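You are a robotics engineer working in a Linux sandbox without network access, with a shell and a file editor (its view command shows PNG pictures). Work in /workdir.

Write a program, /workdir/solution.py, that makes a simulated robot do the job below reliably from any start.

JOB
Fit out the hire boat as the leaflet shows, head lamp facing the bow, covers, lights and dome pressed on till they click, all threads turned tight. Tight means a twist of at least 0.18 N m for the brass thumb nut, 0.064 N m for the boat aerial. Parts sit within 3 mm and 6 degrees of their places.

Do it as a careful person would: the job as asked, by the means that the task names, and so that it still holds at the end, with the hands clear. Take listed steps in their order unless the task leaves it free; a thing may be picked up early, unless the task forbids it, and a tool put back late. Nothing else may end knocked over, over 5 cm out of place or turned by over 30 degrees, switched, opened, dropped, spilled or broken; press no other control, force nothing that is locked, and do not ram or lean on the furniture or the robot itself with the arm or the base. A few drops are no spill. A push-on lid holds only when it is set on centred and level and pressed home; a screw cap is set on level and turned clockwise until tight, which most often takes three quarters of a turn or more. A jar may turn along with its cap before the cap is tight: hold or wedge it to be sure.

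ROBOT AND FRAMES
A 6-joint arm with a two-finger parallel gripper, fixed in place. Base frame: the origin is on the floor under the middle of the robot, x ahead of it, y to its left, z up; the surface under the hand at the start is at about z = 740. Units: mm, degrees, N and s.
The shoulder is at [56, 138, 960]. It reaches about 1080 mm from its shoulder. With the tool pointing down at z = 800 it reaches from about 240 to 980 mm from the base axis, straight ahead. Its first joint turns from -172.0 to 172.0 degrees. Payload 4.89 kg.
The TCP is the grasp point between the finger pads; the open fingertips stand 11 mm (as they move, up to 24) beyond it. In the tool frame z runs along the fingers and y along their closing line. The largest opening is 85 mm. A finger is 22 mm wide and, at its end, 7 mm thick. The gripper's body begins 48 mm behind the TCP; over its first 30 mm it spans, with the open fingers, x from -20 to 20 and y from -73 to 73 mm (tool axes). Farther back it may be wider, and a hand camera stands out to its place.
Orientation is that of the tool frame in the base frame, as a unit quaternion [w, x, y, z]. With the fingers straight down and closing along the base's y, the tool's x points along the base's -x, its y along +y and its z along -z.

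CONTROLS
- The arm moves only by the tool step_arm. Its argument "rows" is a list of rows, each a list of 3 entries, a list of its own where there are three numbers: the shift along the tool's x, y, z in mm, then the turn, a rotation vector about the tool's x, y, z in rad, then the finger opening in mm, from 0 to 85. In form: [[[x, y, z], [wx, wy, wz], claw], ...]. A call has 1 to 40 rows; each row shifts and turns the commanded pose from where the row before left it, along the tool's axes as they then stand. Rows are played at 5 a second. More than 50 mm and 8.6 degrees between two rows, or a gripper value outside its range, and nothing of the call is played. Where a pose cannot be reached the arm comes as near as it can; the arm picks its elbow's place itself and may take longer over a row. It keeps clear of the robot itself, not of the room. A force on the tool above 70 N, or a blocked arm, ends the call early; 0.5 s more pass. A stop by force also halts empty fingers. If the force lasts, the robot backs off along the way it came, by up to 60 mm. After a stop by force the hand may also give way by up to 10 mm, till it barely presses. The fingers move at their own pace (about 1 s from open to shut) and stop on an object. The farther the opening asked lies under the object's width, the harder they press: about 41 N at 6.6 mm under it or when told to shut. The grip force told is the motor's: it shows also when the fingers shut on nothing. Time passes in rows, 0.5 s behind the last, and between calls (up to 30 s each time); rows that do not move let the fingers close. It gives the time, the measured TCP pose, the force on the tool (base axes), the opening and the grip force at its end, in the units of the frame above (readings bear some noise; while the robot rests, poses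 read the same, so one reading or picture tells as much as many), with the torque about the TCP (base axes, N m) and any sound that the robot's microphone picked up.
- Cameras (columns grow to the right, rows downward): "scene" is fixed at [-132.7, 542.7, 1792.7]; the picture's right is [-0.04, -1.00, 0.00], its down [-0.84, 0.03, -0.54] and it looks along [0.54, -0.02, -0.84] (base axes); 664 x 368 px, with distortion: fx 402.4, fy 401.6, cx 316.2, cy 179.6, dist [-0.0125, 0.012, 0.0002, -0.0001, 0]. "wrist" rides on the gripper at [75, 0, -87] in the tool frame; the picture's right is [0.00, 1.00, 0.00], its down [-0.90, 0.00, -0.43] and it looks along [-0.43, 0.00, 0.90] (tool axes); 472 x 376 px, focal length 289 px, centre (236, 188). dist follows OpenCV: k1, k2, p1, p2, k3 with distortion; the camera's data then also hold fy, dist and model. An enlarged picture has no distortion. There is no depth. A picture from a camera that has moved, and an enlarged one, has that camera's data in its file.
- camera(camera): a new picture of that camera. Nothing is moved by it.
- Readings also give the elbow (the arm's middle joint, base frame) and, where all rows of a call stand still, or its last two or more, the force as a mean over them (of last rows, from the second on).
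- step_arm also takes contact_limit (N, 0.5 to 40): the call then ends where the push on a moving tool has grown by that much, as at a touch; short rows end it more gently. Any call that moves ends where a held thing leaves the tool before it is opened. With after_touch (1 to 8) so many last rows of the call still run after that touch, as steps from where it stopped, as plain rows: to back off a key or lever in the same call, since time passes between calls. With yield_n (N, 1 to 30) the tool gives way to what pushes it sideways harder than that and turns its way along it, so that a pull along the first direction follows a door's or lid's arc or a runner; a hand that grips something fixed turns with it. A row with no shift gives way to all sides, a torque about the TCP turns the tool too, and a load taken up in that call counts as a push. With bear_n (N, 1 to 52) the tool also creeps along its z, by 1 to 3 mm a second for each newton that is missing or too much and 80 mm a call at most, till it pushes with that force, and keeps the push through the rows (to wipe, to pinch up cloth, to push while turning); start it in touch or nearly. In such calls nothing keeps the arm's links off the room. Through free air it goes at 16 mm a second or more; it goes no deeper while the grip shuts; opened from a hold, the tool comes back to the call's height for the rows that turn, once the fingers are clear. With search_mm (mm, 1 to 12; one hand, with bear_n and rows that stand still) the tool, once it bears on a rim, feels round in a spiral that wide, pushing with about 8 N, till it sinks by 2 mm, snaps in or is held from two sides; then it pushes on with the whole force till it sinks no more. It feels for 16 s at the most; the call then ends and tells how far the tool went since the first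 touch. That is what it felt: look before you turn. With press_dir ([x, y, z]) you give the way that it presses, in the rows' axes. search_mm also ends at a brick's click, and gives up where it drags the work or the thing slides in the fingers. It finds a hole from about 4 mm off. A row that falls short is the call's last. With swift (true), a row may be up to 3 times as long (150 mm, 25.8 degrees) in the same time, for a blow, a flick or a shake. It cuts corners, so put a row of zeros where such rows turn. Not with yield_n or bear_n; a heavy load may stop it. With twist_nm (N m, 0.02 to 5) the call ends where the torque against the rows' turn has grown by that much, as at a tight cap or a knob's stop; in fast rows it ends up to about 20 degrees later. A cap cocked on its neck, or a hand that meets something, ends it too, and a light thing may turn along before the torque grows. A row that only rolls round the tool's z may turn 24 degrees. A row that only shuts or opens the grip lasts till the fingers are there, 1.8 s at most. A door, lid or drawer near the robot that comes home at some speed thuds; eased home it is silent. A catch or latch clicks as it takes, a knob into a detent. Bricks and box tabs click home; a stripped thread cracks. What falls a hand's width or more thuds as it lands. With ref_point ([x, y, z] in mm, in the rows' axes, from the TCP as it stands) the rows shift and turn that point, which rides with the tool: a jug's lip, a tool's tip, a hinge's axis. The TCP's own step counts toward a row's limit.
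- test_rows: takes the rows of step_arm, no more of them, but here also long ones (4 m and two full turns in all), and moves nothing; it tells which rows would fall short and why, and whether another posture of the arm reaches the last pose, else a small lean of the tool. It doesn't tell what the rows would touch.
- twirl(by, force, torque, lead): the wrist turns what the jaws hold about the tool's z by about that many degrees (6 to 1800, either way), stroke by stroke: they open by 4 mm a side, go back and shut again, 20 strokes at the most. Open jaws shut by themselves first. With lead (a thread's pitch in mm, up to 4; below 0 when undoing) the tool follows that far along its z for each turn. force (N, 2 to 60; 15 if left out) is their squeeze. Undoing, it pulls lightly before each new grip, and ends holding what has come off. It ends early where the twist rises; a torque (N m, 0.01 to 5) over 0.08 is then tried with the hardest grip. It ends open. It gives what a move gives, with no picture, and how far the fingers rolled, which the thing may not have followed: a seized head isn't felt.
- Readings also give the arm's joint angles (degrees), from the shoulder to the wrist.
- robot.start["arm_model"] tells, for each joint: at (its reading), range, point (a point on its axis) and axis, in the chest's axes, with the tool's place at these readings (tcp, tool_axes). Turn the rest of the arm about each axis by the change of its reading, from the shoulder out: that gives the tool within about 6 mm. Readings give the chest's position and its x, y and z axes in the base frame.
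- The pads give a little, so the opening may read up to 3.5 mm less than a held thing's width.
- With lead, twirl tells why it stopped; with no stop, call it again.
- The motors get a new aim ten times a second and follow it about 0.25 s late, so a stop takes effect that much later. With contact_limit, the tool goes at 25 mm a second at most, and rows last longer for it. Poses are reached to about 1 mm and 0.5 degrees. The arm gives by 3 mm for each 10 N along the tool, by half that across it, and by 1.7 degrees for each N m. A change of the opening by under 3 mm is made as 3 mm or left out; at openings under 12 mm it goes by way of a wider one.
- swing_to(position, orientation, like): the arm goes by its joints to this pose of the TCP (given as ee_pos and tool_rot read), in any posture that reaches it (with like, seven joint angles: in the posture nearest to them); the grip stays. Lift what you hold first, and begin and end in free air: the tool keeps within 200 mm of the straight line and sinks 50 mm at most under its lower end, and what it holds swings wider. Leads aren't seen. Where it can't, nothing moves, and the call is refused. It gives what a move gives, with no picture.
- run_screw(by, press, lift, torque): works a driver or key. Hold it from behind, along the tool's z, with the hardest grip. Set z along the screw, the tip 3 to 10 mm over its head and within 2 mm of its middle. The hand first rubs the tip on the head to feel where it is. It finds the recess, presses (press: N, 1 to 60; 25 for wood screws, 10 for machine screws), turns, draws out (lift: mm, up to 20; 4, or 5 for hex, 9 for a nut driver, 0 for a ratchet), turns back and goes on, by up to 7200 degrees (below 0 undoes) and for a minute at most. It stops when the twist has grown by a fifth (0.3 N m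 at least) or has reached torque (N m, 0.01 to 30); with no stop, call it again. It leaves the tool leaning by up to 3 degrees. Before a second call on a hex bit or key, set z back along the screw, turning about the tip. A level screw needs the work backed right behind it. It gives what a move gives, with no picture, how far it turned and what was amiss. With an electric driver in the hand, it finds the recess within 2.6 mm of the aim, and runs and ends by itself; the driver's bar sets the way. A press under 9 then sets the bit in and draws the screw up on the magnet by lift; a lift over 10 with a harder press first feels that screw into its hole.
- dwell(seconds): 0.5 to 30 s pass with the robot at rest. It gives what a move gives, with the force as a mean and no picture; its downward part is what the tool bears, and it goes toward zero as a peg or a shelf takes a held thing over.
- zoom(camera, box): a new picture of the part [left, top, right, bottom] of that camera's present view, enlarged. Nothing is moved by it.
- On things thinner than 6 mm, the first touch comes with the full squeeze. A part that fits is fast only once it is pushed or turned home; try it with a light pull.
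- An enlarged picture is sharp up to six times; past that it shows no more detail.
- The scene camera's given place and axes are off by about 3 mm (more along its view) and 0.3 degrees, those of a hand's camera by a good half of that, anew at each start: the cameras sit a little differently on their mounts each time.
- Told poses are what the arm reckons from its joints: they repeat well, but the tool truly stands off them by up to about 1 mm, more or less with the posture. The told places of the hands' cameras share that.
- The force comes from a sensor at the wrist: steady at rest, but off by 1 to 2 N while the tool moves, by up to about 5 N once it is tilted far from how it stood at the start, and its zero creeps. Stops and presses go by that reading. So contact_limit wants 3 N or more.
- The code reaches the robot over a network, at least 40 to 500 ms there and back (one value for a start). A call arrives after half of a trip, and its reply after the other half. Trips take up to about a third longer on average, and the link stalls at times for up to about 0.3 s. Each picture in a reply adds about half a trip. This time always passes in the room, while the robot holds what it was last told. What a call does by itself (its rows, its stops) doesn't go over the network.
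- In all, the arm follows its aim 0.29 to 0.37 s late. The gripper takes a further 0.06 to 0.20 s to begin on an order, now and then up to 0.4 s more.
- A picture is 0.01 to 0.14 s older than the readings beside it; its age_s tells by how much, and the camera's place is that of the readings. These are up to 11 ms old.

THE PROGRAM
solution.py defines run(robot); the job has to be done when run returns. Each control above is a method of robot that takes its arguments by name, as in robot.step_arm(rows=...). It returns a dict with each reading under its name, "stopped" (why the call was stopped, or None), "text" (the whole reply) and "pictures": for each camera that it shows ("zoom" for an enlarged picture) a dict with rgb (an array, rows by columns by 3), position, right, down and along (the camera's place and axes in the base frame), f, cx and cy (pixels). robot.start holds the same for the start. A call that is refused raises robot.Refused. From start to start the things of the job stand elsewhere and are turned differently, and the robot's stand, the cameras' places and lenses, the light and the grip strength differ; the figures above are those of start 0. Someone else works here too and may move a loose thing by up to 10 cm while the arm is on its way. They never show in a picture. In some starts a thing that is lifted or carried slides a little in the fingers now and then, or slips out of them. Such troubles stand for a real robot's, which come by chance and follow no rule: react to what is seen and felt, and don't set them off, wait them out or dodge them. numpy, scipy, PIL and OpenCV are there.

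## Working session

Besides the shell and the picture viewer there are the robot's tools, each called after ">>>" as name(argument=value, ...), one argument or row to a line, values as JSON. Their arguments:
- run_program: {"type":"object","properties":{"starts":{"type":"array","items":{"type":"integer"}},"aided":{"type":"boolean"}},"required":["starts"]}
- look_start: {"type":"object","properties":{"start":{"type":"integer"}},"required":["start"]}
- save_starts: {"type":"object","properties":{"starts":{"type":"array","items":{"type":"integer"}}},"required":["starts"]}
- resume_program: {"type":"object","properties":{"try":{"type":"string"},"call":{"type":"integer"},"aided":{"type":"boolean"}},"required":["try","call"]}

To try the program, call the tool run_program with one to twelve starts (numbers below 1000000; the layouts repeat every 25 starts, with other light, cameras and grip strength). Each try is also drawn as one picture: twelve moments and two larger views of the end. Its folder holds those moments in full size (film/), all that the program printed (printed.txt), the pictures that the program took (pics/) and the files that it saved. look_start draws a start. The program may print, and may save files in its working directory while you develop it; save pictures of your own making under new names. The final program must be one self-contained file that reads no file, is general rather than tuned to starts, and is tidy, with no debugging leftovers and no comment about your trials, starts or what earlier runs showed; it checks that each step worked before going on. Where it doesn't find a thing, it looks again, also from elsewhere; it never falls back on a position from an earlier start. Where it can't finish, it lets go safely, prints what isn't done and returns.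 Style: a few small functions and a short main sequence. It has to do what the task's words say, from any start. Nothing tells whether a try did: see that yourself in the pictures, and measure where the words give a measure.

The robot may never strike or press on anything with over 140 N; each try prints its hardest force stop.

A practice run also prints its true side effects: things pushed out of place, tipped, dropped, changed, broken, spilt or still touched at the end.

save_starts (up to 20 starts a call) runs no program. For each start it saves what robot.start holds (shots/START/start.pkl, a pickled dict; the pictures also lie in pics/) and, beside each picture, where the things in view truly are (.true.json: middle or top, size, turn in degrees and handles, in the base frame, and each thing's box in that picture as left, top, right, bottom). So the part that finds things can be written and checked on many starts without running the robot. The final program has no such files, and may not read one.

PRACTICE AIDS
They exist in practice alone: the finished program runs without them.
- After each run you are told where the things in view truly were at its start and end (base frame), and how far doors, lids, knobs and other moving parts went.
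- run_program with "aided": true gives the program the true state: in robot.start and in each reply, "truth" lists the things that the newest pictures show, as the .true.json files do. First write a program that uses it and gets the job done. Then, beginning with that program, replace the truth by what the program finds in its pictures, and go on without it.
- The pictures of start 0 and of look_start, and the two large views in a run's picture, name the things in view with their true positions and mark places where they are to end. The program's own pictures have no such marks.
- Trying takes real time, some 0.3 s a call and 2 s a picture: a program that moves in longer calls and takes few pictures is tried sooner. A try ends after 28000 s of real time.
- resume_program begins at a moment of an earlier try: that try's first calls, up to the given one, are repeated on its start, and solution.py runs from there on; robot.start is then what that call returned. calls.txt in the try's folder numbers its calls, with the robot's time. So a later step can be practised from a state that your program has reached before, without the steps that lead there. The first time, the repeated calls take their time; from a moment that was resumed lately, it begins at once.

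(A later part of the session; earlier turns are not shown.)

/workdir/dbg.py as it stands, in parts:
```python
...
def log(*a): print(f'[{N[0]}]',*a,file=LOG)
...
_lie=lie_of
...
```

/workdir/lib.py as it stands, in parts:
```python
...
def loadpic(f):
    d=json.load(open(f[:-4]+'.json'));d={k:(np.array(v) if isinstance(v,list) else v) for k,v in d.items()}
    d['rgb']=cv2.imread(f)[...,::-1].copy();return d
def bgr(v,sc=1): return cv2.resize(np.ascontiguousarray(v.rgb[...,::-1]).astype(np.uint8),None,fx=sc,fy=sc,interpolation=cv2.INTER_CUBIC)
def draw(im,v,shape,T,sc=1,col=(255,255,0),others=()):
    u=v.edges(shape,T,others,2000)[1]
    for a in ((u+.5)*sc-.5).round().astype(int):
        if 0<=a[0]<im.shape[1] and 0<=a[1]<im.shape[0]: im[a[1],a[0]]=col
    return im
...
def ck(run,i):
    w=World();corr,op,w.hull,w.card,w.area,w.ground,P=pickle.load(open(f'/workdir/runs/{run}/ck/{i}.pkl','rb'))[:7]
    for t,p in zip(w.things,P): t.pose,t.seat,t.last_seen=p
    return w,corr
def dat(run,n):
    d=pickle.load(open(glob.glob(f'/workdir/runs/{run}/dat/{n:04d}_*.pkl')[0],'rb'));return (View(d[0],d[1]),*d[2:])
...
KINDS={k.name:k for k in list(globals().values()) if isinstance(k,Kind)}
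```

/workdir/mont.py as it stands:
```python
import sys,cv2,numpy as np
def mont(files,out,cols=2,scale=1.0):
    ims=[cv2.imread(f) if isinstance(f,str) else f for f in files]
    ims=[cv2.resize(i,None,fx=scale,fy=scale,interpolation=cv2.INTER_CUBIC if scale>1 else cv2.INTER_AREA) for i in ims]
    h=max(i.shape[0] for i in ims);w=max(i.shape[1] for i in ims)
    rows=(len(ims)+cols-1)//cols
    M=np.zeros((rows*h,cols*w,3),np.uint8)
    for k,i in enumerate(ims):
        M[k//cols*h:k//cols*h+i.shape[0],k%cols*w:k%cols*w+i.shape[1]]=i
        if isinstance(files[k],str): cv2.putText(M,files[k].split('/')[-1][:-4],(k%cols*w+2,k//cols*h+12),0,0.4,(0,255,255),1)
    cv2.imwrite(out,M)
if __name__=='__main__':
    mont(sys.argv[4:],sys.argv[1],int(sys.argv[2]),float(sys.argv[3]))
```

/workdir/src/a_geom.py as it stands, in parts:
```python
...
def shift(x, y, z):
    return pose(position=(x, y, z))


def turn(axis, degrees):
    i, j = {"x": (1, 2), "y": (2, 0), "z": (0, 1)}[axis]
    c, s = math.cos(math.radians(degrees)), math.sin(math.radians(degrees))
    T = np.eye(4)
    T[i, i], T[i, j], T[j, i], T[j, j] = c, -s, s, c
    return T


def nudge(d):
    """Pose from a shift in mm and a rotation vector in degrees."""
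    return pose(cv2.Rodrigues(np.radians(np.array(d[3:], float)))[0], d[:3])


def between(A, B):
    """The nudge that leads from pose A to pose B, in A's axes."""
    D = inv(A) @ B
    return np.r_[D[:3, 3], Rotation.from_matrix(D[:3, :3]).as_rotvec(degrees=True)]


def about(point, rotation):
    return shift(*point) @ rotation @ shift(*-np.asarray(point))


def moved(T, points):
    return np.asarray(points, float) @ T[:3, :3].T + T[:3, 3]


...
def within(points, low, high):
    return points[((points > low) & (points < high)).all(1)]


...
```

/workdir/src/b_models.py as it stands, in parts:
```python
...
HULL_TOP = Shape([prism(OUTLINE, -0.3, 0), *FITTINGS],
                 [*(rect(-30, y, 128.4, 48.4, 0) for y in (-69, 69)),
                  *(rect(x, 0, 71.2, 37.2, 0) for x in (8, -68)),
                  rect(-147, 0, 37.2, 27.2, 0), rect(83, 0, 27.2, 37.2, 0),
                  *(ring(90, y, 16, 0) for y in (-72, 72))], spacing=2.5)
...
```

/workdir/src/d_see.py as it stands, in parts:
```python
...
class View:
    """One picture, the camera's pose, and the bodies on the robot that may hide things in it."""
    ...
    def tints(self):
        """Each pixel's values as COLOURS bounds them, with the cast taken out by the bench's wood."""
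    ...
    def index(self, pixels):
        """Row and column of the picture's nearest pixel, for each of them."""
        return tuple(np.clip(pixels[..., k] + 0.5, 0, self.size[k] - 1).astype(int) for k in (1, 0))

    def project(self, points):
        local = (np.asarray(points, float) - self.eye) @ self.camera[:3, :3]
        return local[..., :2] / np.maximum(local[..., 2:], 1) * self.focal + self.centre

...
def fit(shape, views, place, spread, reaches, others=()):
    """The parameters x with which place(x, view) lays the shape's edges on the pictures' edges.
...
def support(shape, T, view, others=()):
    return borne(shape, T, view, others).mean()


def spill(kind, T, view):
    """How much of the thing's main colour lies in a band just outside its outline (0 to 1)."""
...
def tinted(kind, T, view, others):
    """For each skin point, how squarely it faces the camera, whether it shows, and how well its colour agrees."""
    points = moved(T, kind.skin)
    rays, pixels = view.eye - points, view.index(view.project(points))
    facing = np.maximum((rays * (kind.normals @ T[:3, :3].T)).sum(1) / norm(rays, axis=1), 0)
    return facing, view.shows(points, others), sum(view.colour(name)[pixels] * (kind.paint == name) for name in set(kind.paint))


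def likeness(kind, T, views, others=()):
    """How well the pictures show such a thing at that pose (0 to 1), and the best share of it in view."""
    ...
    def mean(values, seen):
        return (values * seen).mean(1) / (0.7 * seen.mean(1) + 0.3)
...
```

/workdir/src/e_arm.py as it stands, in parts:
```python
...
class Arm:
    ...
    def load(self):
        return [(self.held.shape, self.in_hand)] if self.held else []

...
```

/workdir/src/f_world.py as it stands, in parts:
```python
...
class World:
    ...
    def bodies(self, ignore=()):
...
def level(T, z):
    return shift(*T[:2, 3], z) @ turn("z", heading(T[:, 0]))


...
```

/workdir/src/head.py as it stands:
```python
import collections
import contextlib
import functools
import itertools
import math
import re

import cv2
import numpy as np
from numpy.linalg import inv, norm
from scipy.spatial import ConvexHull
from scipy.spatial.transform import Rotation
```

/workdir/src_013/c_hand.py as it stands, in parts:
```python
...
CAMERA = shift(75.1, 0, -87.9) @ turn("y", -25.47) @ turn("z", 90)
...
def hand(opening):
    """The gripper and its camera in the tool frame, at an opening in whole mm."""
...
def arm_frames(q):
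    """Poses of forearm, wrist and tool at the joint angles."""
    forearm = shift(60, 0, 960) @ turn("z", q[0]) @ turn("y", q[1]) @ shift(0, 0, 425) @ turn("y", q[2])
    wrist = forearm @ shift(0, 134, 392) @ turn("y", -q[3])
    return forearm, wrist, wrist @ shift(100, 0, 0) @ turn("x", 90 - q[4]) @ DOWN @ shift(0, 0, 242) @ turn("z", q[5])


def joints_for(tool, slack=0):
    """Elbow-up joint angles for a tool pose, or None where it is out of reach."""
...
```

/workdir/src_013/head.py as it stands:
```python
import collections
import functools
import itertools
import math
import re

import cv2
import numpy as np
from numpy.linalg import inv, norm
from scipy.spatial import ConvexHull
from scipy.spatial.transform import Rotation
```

View /workdir/tmp/a.png

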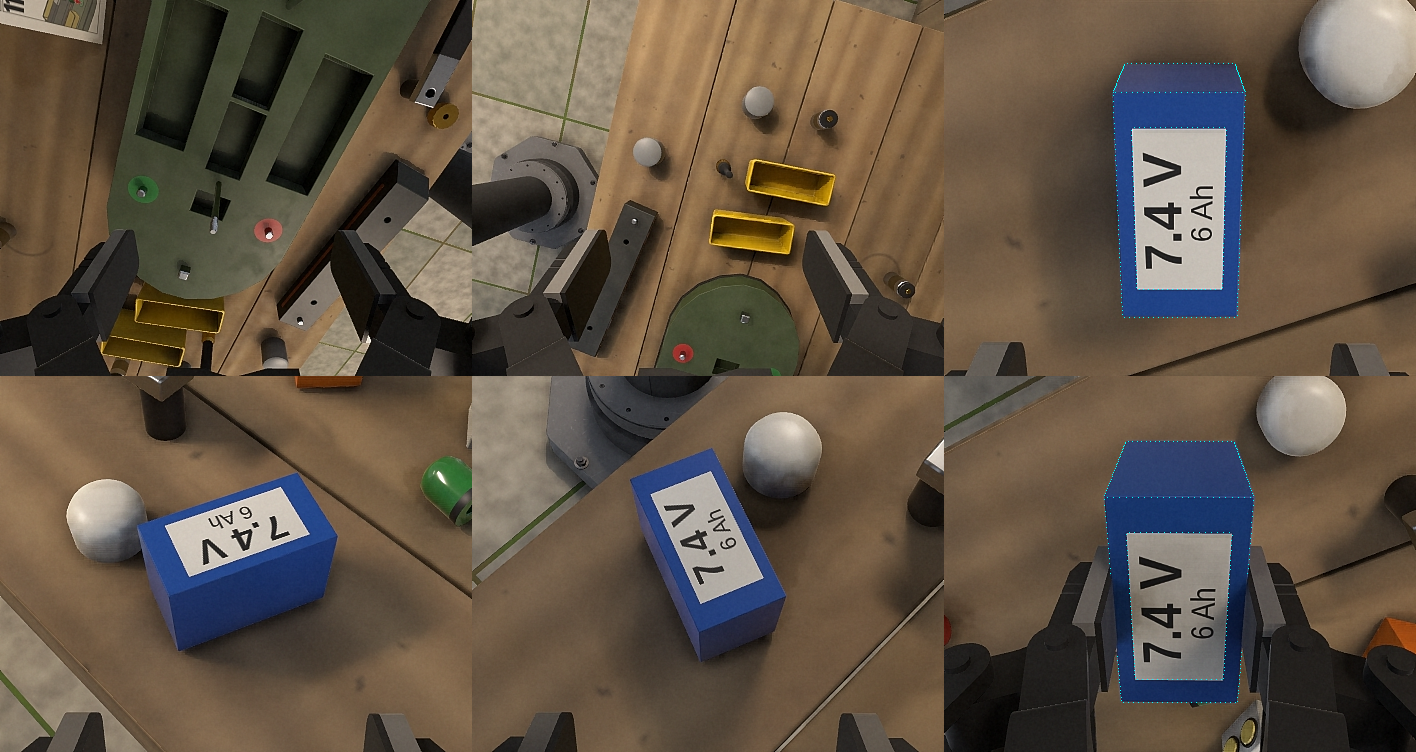

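```bash
cd /workdir; python3 - <<'E'
from lib import *
r='016_start32'
w,c=ck(r,0)
v,name,T=dat(r,79)
k=KINDS[name]
f,sh,ag=tinted(k,T,v,[])
print('sup',support(k.shape,T,v),'spill',spill(k,T,v))
pts=moved(T,k.skin);px=v.index(v.project(pts))
for nm in set(k.paint):
    m=(k.paint==nm)&(f>.2);print(nm,ag[m].mean(),np.percentile(v.tints[px][m],[10,50,90],axis=0))
red, green, blue = np.log(cv2.GaussianBlur(v.rgb, (0, 0), 0.6) + 8).transpose(2, 0, 1)
t=np.dstack([red - green, blue - green, np.maximum(np.maximum(red, green), blue)])
print('raw wood',np.percentile(t[:,:100].reshape(-1,3),[10,50,90],axis=0), (t-v.tints)[0,0])
for s in range(25,33):
    p=loadpic(f'runs/016_start{s}/pics/035_wrist.png');v=View(p)
    red, green, blue = np.log(cv2.GaussianBlur(v.rgb, (0, 0), 0.6) + 8).transpose(2, 0, 1)
    t=np.dstack([red - green, blue - green, np.maximum(np.maximum(red, green), blue)])
    ww=within(t[::4, ::4].reshape(-1, 3), (0.09, -0.7, 4.), (0.5, -0.16, 9))
    print(s,np.median(ww,0),(t-v.tints)[0,0])
E
ls runs/016_start32/pics | sed -n 60,100p | grep png | tr '\n' ' '
```

```text
sup 0.94797 spill 0.0
light 0.8004164 [[ 0.03 -0.09  3.76]
 [ 0.03 -0.09  5.32]
 [ 0.04 -0.05  5.33]]
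blue 1.0 [[-0.61  0.38  4.76]
 [-0.58  0.59  4.96]
 [-0.14  0.61  4.97]]
raw wood [[ 0.18 -0.27  4.69]
 [ 0.2  -0.25  4.81]
 [ 0.21 -0.22  4.91]] [0.   0.04 0.  ]
099_zoom.png 107_zoom.png 111_wrist.png 115_zoom.png 118_zoom.png 122_zoom.png 125_zoom.png 130_zoom.png 133_zoom.png 137_zoom.png 140_zoom.png 145_zoom.png 148_zoom.png 151_zoom.png 155_zoom.png 158_wrist.png 159_zoom.png 167_zoom.png 171_zoom.png 172_wrist.png 175_zoom.png Traceback (most recent call last):
  File "<stdin>", line 15, in <module>
  File "/workdir/lib.py", line 11, in loadpic
    d=json.load(open(f[:-4]+'.json'));d={k:(np.array(v) if isinstance(v,list) else v) for k,v in d.items()}
                ~~~~^^^^^^^^^^^^^^^^
FileNotFoundError: [Errno 2] No such file or directory: 'runs/016_start25/pics/035_wrist.json'
```

```bash
cd /workdir; python3 - <<'E'
from lib import *
r='016_start32'
w,c=ck(r,0)
v,name,T=dat(r,79)
k=KINDS[name]
print('card',w.card,'area',w.area)
print(between(w.area,w.card))
print(likeness(k,T,[v],[]))
for sh,B in w.bodies(): print(sh.middle,B[:3,3],likeness(k,T,[v],[(sh,B)])) if likeness(k,T,[v],[(sh,B)])[0]<.7 else 0
for s in range(25,33):
    w,c=ck(f'016_start{s}',0);print(s,between(w.area,w.card))
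E
```

```text
card [[  0.74   0.67   0.   832.93]
 [ -0.67   0.74   0.   447.44]
 [  0.     0.     1.   740.  ]
 [  0.     0.     0.     1.  ]] area [[  0.69   0.72   0.   539.12]
 [ -0.72   0.69   0.   492.69]
 [  0.     0.     1.   740.  ]
 [  0.     0.     0.     1.  ]]
[235.29 181.69   0.     0.     0.     4.06]
(np.float64(0.8446188415063192), np.float64(1.0))
[ 0.  0. 23.] [652.73  77.03 740.  ] (0.0, 0)
25 [195.85 205.33   0.     0.     0.    -0.77]
26 [204.33 238.27   0.     0.     0.     4.4 ]
27 [299.07 200.04   0.     0.     0.     2.08]
28 [364.21 211.82   0.     0.     0.     4.82]
29 [218.5  250.98   0.     0.     0.     1.79]
30 [198.49 242.93   0.     0.     0.    -4.82]
31 [294.41 258.06   0.     0.     0.    -0.17]
32 [235.29 181.69   0.     0.     0.     4.06]
```

```bash
cd /workdir; python3 - <<'E'
from lib import *
r='016_start32'
w,c=ck(r,0)
name,vs,area,T=pickle.load(open(f'runs/{r}/dat/0049_lie.pkl','rb'));k=KINDS[name]
print(T)
ims=[]
for p,cc in vs:
    v=View(p,cc);f,sh,ag=tinted(k,T,v,[])
    print(support(k.shape,T,v),spill(k,T,v),np.average(ag,weights=f**2*sh))
    ims.append(draw(bgr(v),v,k.shape,T))
cv2.imwrite('tmp/a.png',np.hstack(ims[:3]))
E
sed -n 1,35p runs/016_start32/calls.txt | awk '{printf "%s:%s ",$1,$4}'
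```

```text
[[ -0.92   0.4    0.   653.14]
 [ -0.4   -0.92   0.    75.07]
 [  0.     0.     1.   740.  ]
 [  0.     0.     0.     1.  ]]
0.20547926 0.007860832531005144 0.9138082096248111
0.45847932 0.030976178783441888 0.8816219739846481
0.07109756 0.07839014803938586 0.862589622286133
0.36069366 0.0 0.8801621817154152
1:camera 2:dwell 3:camera 4:camera 5:step_arm 6:dwell 7:camera 8:step_arm 9:dwell 10:camera 11:step_arm 12:dwell 13:camera 14:step_arm 15:dwell 16:camera 17:step_arm 18:dwell 19:camera 20:step_arm 21:dwell 22:camera 23:step_arm 24:dwell 25:camera 26:step_arm 27:dwell 28:camera 29:step_arm 30:dwell 31:camera 32:step_arm 33:dwell 34:camera 35:step_arm 
```

View /workdir/tmp/a.png

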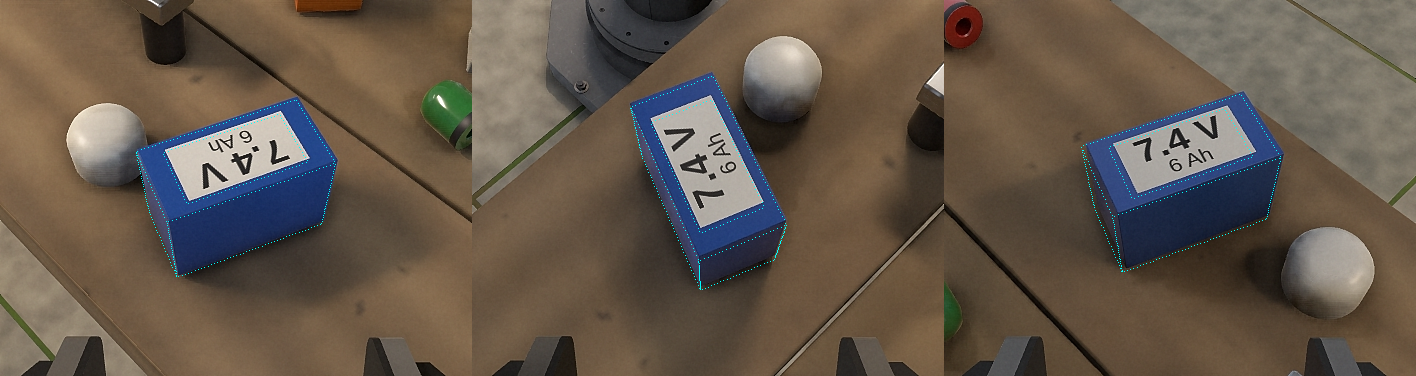

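```bash
cd /workdir; cat > u2.py <<'E'
from lib import *
r=sys.argv[1]
w,c=ck(r,0);print('run',between(np.eye(4),c))
for f in sorted(glob.glob(f'runs/{r}/dat/*_lie.pkl'))[:int(sys.argv[2])]:
    name,vs,area,T=pickle.load(open(f,'rb'));k=KINDS[name]
    if T is None or len(vs)<4: continue
    views=[View(p,cc) for p,cc in vs]
    P=lambda x,view: view.camera @ inv(nudge(x[6:])) @ inv(view.camera) @ shift(*x[:3])@about(moved(T,k.shape.middle),turn('z',x[5]))@T
    x=fit(k.shape,views,P,(10,10,1,.01,.01,3,5,5,5,.3,.3,.3),(8,5,3,2,1.5,1))
    print(f[-12:-8],name,x[:3],between(np.eye(4),c@nudge(x[6:])),np.mean([support(k.shape,T,v) for v in views]).round(2),np.mean([support(k.shape,P(x,v),v) for v in views]).round(2))
E
python3 u2.py 016_start32 5;python3 u2.py 016_start25 4; cat runs/016_start32/pics/008_wrist.json | tr -d ' \n'; echo;  cat runs/016_start25/pics/008_wrist.json | tr -d ' \n'
```

```text
run [ 0.62 -1.22 -3.   -0.16 -0.09 -0.07]
0049 power pack [ 0.   -0.2  -3.15] [ 0.56  2.   -0.37 -0.02 -0.09 -0.23] 0.27 0.81
0063 red light [0.38 0.08 0.17] [-1.41 -1.34 -3.49 -0.49  0.25 -0.11] 0.47 0.88
0075 power pack [-0.03 -0.24 -3.09] [-0.1   2.04 -0.33  0.01  0.05 -0.21] 0.3 0.83
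0102 power pack [-0.17 -0.2  -0.88] [-0.47  1.38 -3.13  0.03  0.03  0.09] 0.23 0.84
0115 power pack [-0.46 -0.66 -0.03] [-0.61  0.75 -3.6  -0.05  0.04  0.15] 0.26 0.82
run [ 0.74 -0.37 -1.69  0.04 -0.13 -0.08]
0058 thumb nut [-0.03  0.05  0.41] [ 0.43  0.96 -0.35  0.28 -0.04 -0.14] 0.76 0.88
0072 power pack [-0.14 -0.23  1.27] [ 0.81  0.46 -2.64  0.17 -0.2   0.24] 0.62 0.88
0175 speed controller [-0.34  0.4   0.44] [ 1.74  3.05 -2.01  0.59 -0.37 -0.09] 0.65 0.86
{"position":[606.1,460.7,1097.5],"right":[-0.4297,-0.903,0.0035],"down":[-0.8148,0.3894,0.4297],"along":[-0.3894,0.1817,-0.903],"f":288.6,"cx":236.0,"cy":188.0,"age_s":0.025}
{"position":[619.5,384.2,1097.9],"right":[-0.5213,-0.8535,0.0032],"down":[-0.7694,0.4715,0.431],"along":[-0.3694,0.2222,-0.9023],"f":288.6,"cx":236.0,"cy":188.0,"age_s":0.04}
```

```bash
cd /workdir; ls runs/016_start32/pics | grep wrist.png | tr '\n' ' '; python3 - <<'E'
from lib import *
r='016_start32'
w,c=ck(r,0)
ims=[]
for n in ('008','012','016'):
    v=View(loadpic(f'runs/{r}/pics/{n}_wrist.png'),c,[(hand(85),np.eye(4))]);print(support(HULL_TOP,w.hull,v))
    ims.append(draw(bgr(v,2),v,HULL_TOP,w.hull,2))
v=View(loadpic(f'runs/{r}/pics/172_wrist.png'),c,[(hand(36),np.eye(4))]);print(support(HULL_TOP,w.hull,v))
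ims.append(draw(bgr(v,2),v,HULL_TOP,w.hull,2))
cv2.imwrite('tmp/a.png',np.vstack([np.hstack(ims[:2]),np.hstack(ims[2:])]))
E
```

```text
000_wrist.png 001_wrist.png 003_wrist.png 008_wrist.png 012_wrist.png 016_wrist.png 019_wrist.png 023_wrist.png 027_wrist.png 031_wrist.png 035_wrist.png 038_wrist.png 043_wrist.png 046_wrist.png 098_wrist.png 111_wrist.png 158_wrist.png 172_wrist.png 197_wrist.png 228_wrist.png 240_wrist.png 265_wrist.png 278_wrist.png 303_wrist.png 319_wrist.png 331_wrist.png 356_wrist.png 368_wrist.png 392_wrist.png 405_wrist.png 0.91978
0.8515313
0.9064732
0.6767697
```

View /workdir/tmp/a.png

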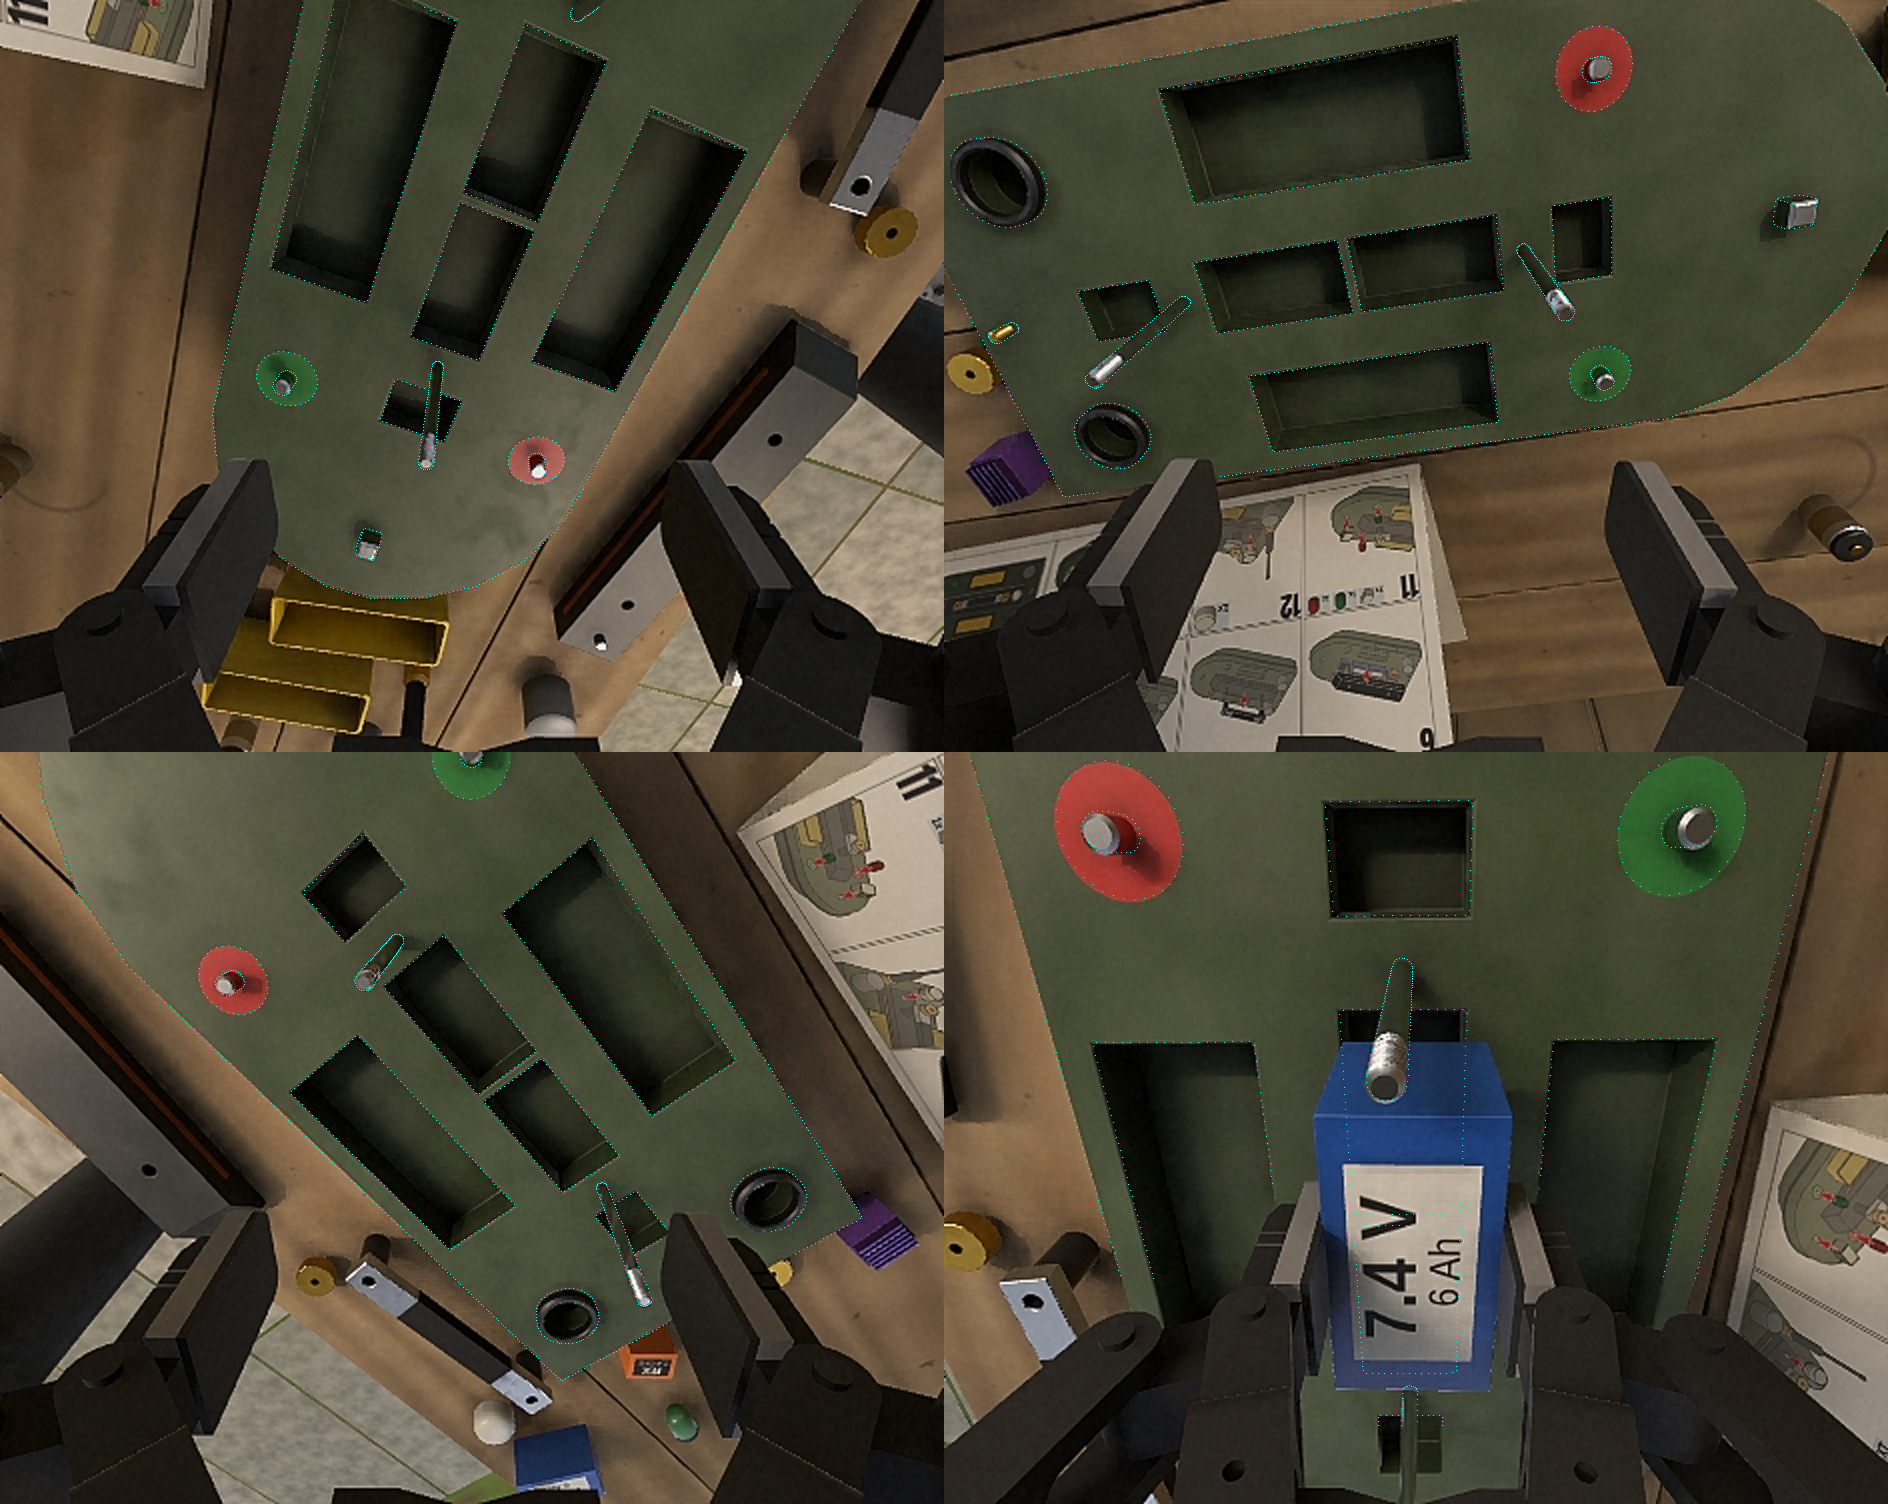

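```bash
cd /workdir; cat > u3.py <<'E'
from lib import *
from scipy.optimize import least_squares
def collect(r,most=14):
    w,c=ck(r,0);G=[]
    for f in sorted(glob.glob(f'runs/{r}/dat/*_lie.pkl')):
        name,vs,area,T=pickle.load(open(f,'rb'));k=KINDS[name]
        if T is None or len(vs)<4 or len(G)>=most or abs(area[2,3]-740)>1: continue
        g=[]
        for p,cc in vs:
            v=View(p,cc);P=lambda x,view: shift(*(view.camera[:3,:3]@x))@T
            x=fit(k.shape,[v],P,(4,4,3),(5,3,2,1.5,1))
            if support(k.shape,P(x,v),v)>.75: g.append((v.tool,moved(inv(v.camera)@P(x,v),k.shape.middle)))
        if len(g)>=3: G.append((moved(T,k.shape.middle),g))
    H=[]
    for f in sorted(glob.glob(f'runs/{r}/pics/0[01]*_wrist.png'))[3:6]:
        v=View(loadpic(f),c,[(hand(85),np.eye(4))]);x=fit(HULL_TOP,[v],lambda x,_:w.hull@nudge(x),(3,3,3,1,1,1),(4,3,2,1.5,1))
        H.append((v.tool,inv(v.camera)@w.hull@nudge(x)))
    return w.hull,c,G,H
for s in map(int,sys.argv[1:]):
    fn=f'tmp/bund{s}.pkl'
    if not os.path.exists(fn): pickle.dump(collect(f'016_start{s}'),open(fn,'wb'))
    hull,c,G,H=pickle.load(open(fn,'rb'))
    HP=np.array([(x,y,0) for x in(-120,120) for y in(-70,70)]+[(0,0,60)])
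    for mode in ('asrun','cam','cam+z','cam+joints'):
        def res(x):
            C=CAMERA@(c if mode=='asrun' else nudge(x[:6]));out=[x[:6]/(2,2,4,.2,.2,.2)*.3,x[6:12]/.05*.3,[x[12]/1*.3]]
            def cam(tool):
                if mode=='cam+joints':
                    q=joints_for(tool,20);return arm_frames(q+x[6:12])[2]@inv(arm_frames(q)[2])@tool@C
                return shift(0,0,x[12]*(mode=='cam+z'))@tool@C
            hl=level(hull,825)@shift(x[13],x[14],0)@turn('z',x[15])
            for tool,M in H: out.append(((moved(inv(cam(tool))@hl,HP)-moved(M,HP))*(1,1,.7)).ravel())
            for i,(m,g) in enumerate(G):
                for tool,p in g:
                    e=moved(inv(cam(tool)),m+(x[16+2*i],x[17+2*i],0));out.append(e[:2]-p[:2]*e[2]/p[2])
            return np.concatenate(out)
        x=least_squares(res,np.zeros(16+2*len(G))).x;R=res(x)
        print(s,mode.ljust(10),len(G),between(np.eye(4),c) if mode=='asrun' else x[:6],x[6:13] if '+' in mode else '','hull %.2f obj %.2f'%(R[13:13+45].std(),R[58:].std()))
E
(python3 u3.py 32 25 26 27 > tmp/o1 & python3 u3.py 28 29 30 31 > tmp/o2; wait; cat tmp/o1 tmp/o2)
```

```text
32 asrun      14 [ 0.62 -1.22 -3.   -0.16 -0.09 -0.07]  hull 0.33 obj 1.01
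32 cam        14 [ 0.5   0.25 -3.2  -0.09 -0.2   0.24]  hull 0.58 obj 0.39
32 cam+z      14 [ 0.45 -0.41 -4.63 -0.16 -0.18  0.2 ] [-0.    0.    0.   -0.    0.    0.   -1.26] hull 0.32 obj 0.36
32 cam+joints 14 [ 0.72 -0.25 -4.86 -0.16 -0.14 -0.01] [-0.    0.15 -0.01  0.05  0.19  0.   -0.  ] hull 0.14 obj 0.11
25 asrun      14 [ 0.74 -0.37 -1.69  0.04 -0.13 -0.08]  hull 0.21 obj 0.42
25 cam        14 [ 1.12  0.01 -1.97 -0.03 -0.23  0.09]  hull 0.24 obj 0.17
25 cam+z      14 [ 1.08 -0.01 -2.87  0.   -0.22  0.06] [ 0.    0.   -0.    0.   -0.   -0.   -0.86] hull 0.10 obj 0.13
25 cam+joints 14 [ 0.98 -0.15 -2.73 -0.02 -0.18  0.01] [-0.    0.09 -0.03  0.04  0.02  0.01  0.  ] hull 0.09 obj 0.14
26 asrun      14 [-0.38  1.4   1.67 -0.03 -0.09 -0.02]  hull 0.20 obj 0.35
26 cam        14 [-1.02  1.32  1.96 -0.11  0.15 -0.37]  hull 0.24 obj 0.31
26 cam+z      14 [-1.01  1.21  1.19 -0.1   0.14 -0.34] [ 0.    0.    0.    0.    0.    0.   -0.71] hull 0.21 obj 0.28
26 cam+joints 14 [-0.58  1.23  1.39 -0.1  -0.05 -0.06] [-0.    0.08 -0.04 -0.01 -0.11 -0.   -0.  ] hull 0.14 obj 0.20
27 asrun      14 [-0.09 -0.91 -0.99  0.12  0.11  0.06]  hull 0.15 obj 0.64
27 cam        14 [ 0.04  1.05 -0.82  0.47  0.08  0.11]  hull 0.31 obj 0.52
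27 cam+z      14 [ 0.01  1.24 -1.34  0.52  0.08  0.11] [ 0.   -0.   -0.   -0.    0.    0.   -0.53] hull 0.31 obj 0.50
27 cam+joints 14 [ 0.21  0.69 -1.89  0.35 -0.01  0.25] [-0.    0.07 -0.01 -0.18 -0.05  0.01  0.  ] hull 0.26 obj 0.40
28 asrun      14 [-0.65  0.79 -0.32  0.08  0.05  0.05]  hull 0.18 obj 0.31
28 cam        14 [-0.89  1.47 -0.4   0.14  0.1   0.05]  hull 0.19 obj 0.20
28 cam+z      14 [-0.9   1.19 -1.01  0.1   0.1   0.05] [ 0.   -0.   -0.    0.   -0.    0.   -0.53] hull 0.14 obj 0.19
28 cam+joints 14 [-0.91  1.22 -0.99  0.1   0.1   0.05] [ 0.    0.05 -0.01  0.02 -0.01 -0.   -0.  ] hull 0.13 obj 0.19
29 asrun      9 [ 0.95  1.17  1.6   0.15  0.03 -0.01]  hull 0.17 obj 0.29
29 cam        9 [ 1.03  1.45  1.84  0.18 -0.01  0.04]  hull 0.21 obj 0.21
29 cam+z      9 [ 1.02  1.27  1.31  0.15 -0.01  0.03] [ 0.   -0.    0.   -0.    0.    0.   -0.49] hull 0.16 obj 0.19
29 cam+joints 9 [ 1.08  1.23  1.42  0.15 -0.    0.  ] [-0.    0.02  0.03  0.08  0.03  0.    0.  ] hull 0.13 obj 0.17
30 asrun      14 [ 0.97 -0.17  0.72 -0.1  -0.1  -0.07]  hull 0.24 obj 0.30
30 cam        14 [ 1.62  0.21  1.07 -0.11 -0.19 -0.06]  hull 0.28 obj 0.25
30 cam+z      14 [ 1.62  0.14  0.26 -0.09 -0.19 -0.06] [-0.   -0.    0.   -0.    0.    0.   -0.77] hull 0.24 obj 0.23
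30 cam+joints 14 [ 1.72 -0.09 -0.01 -0.16 -0.22 -0.02] [-0.    0.07  0.03 -0.01 -0.01  0.01 -0.  ] hull 0.22 obj 0.20
31 asrun      14 [ 1.49  0.08  0.91  0.02  0.07 -0.01]  hull 0.20 obj 0.20
31 cam        14 [1.53 0.26 1.14 0.06 0.04 0.02]  hull 0.20 obj 0.18
31 cam+z      14 [1.53 0.18 0.97 0.05 0.04 0.01] [ 0.   -0.    0.   -0.    0.    0.   -0.15] hull 0.19 obj 0.18
31 cam+joints 14 [1.55 0.09 1.27 0.05 0.04 0.01] [ 0.    0.02 -0.03  0.05  0.01  0.   -0.  ] hull 0.18 obj 0.15
```

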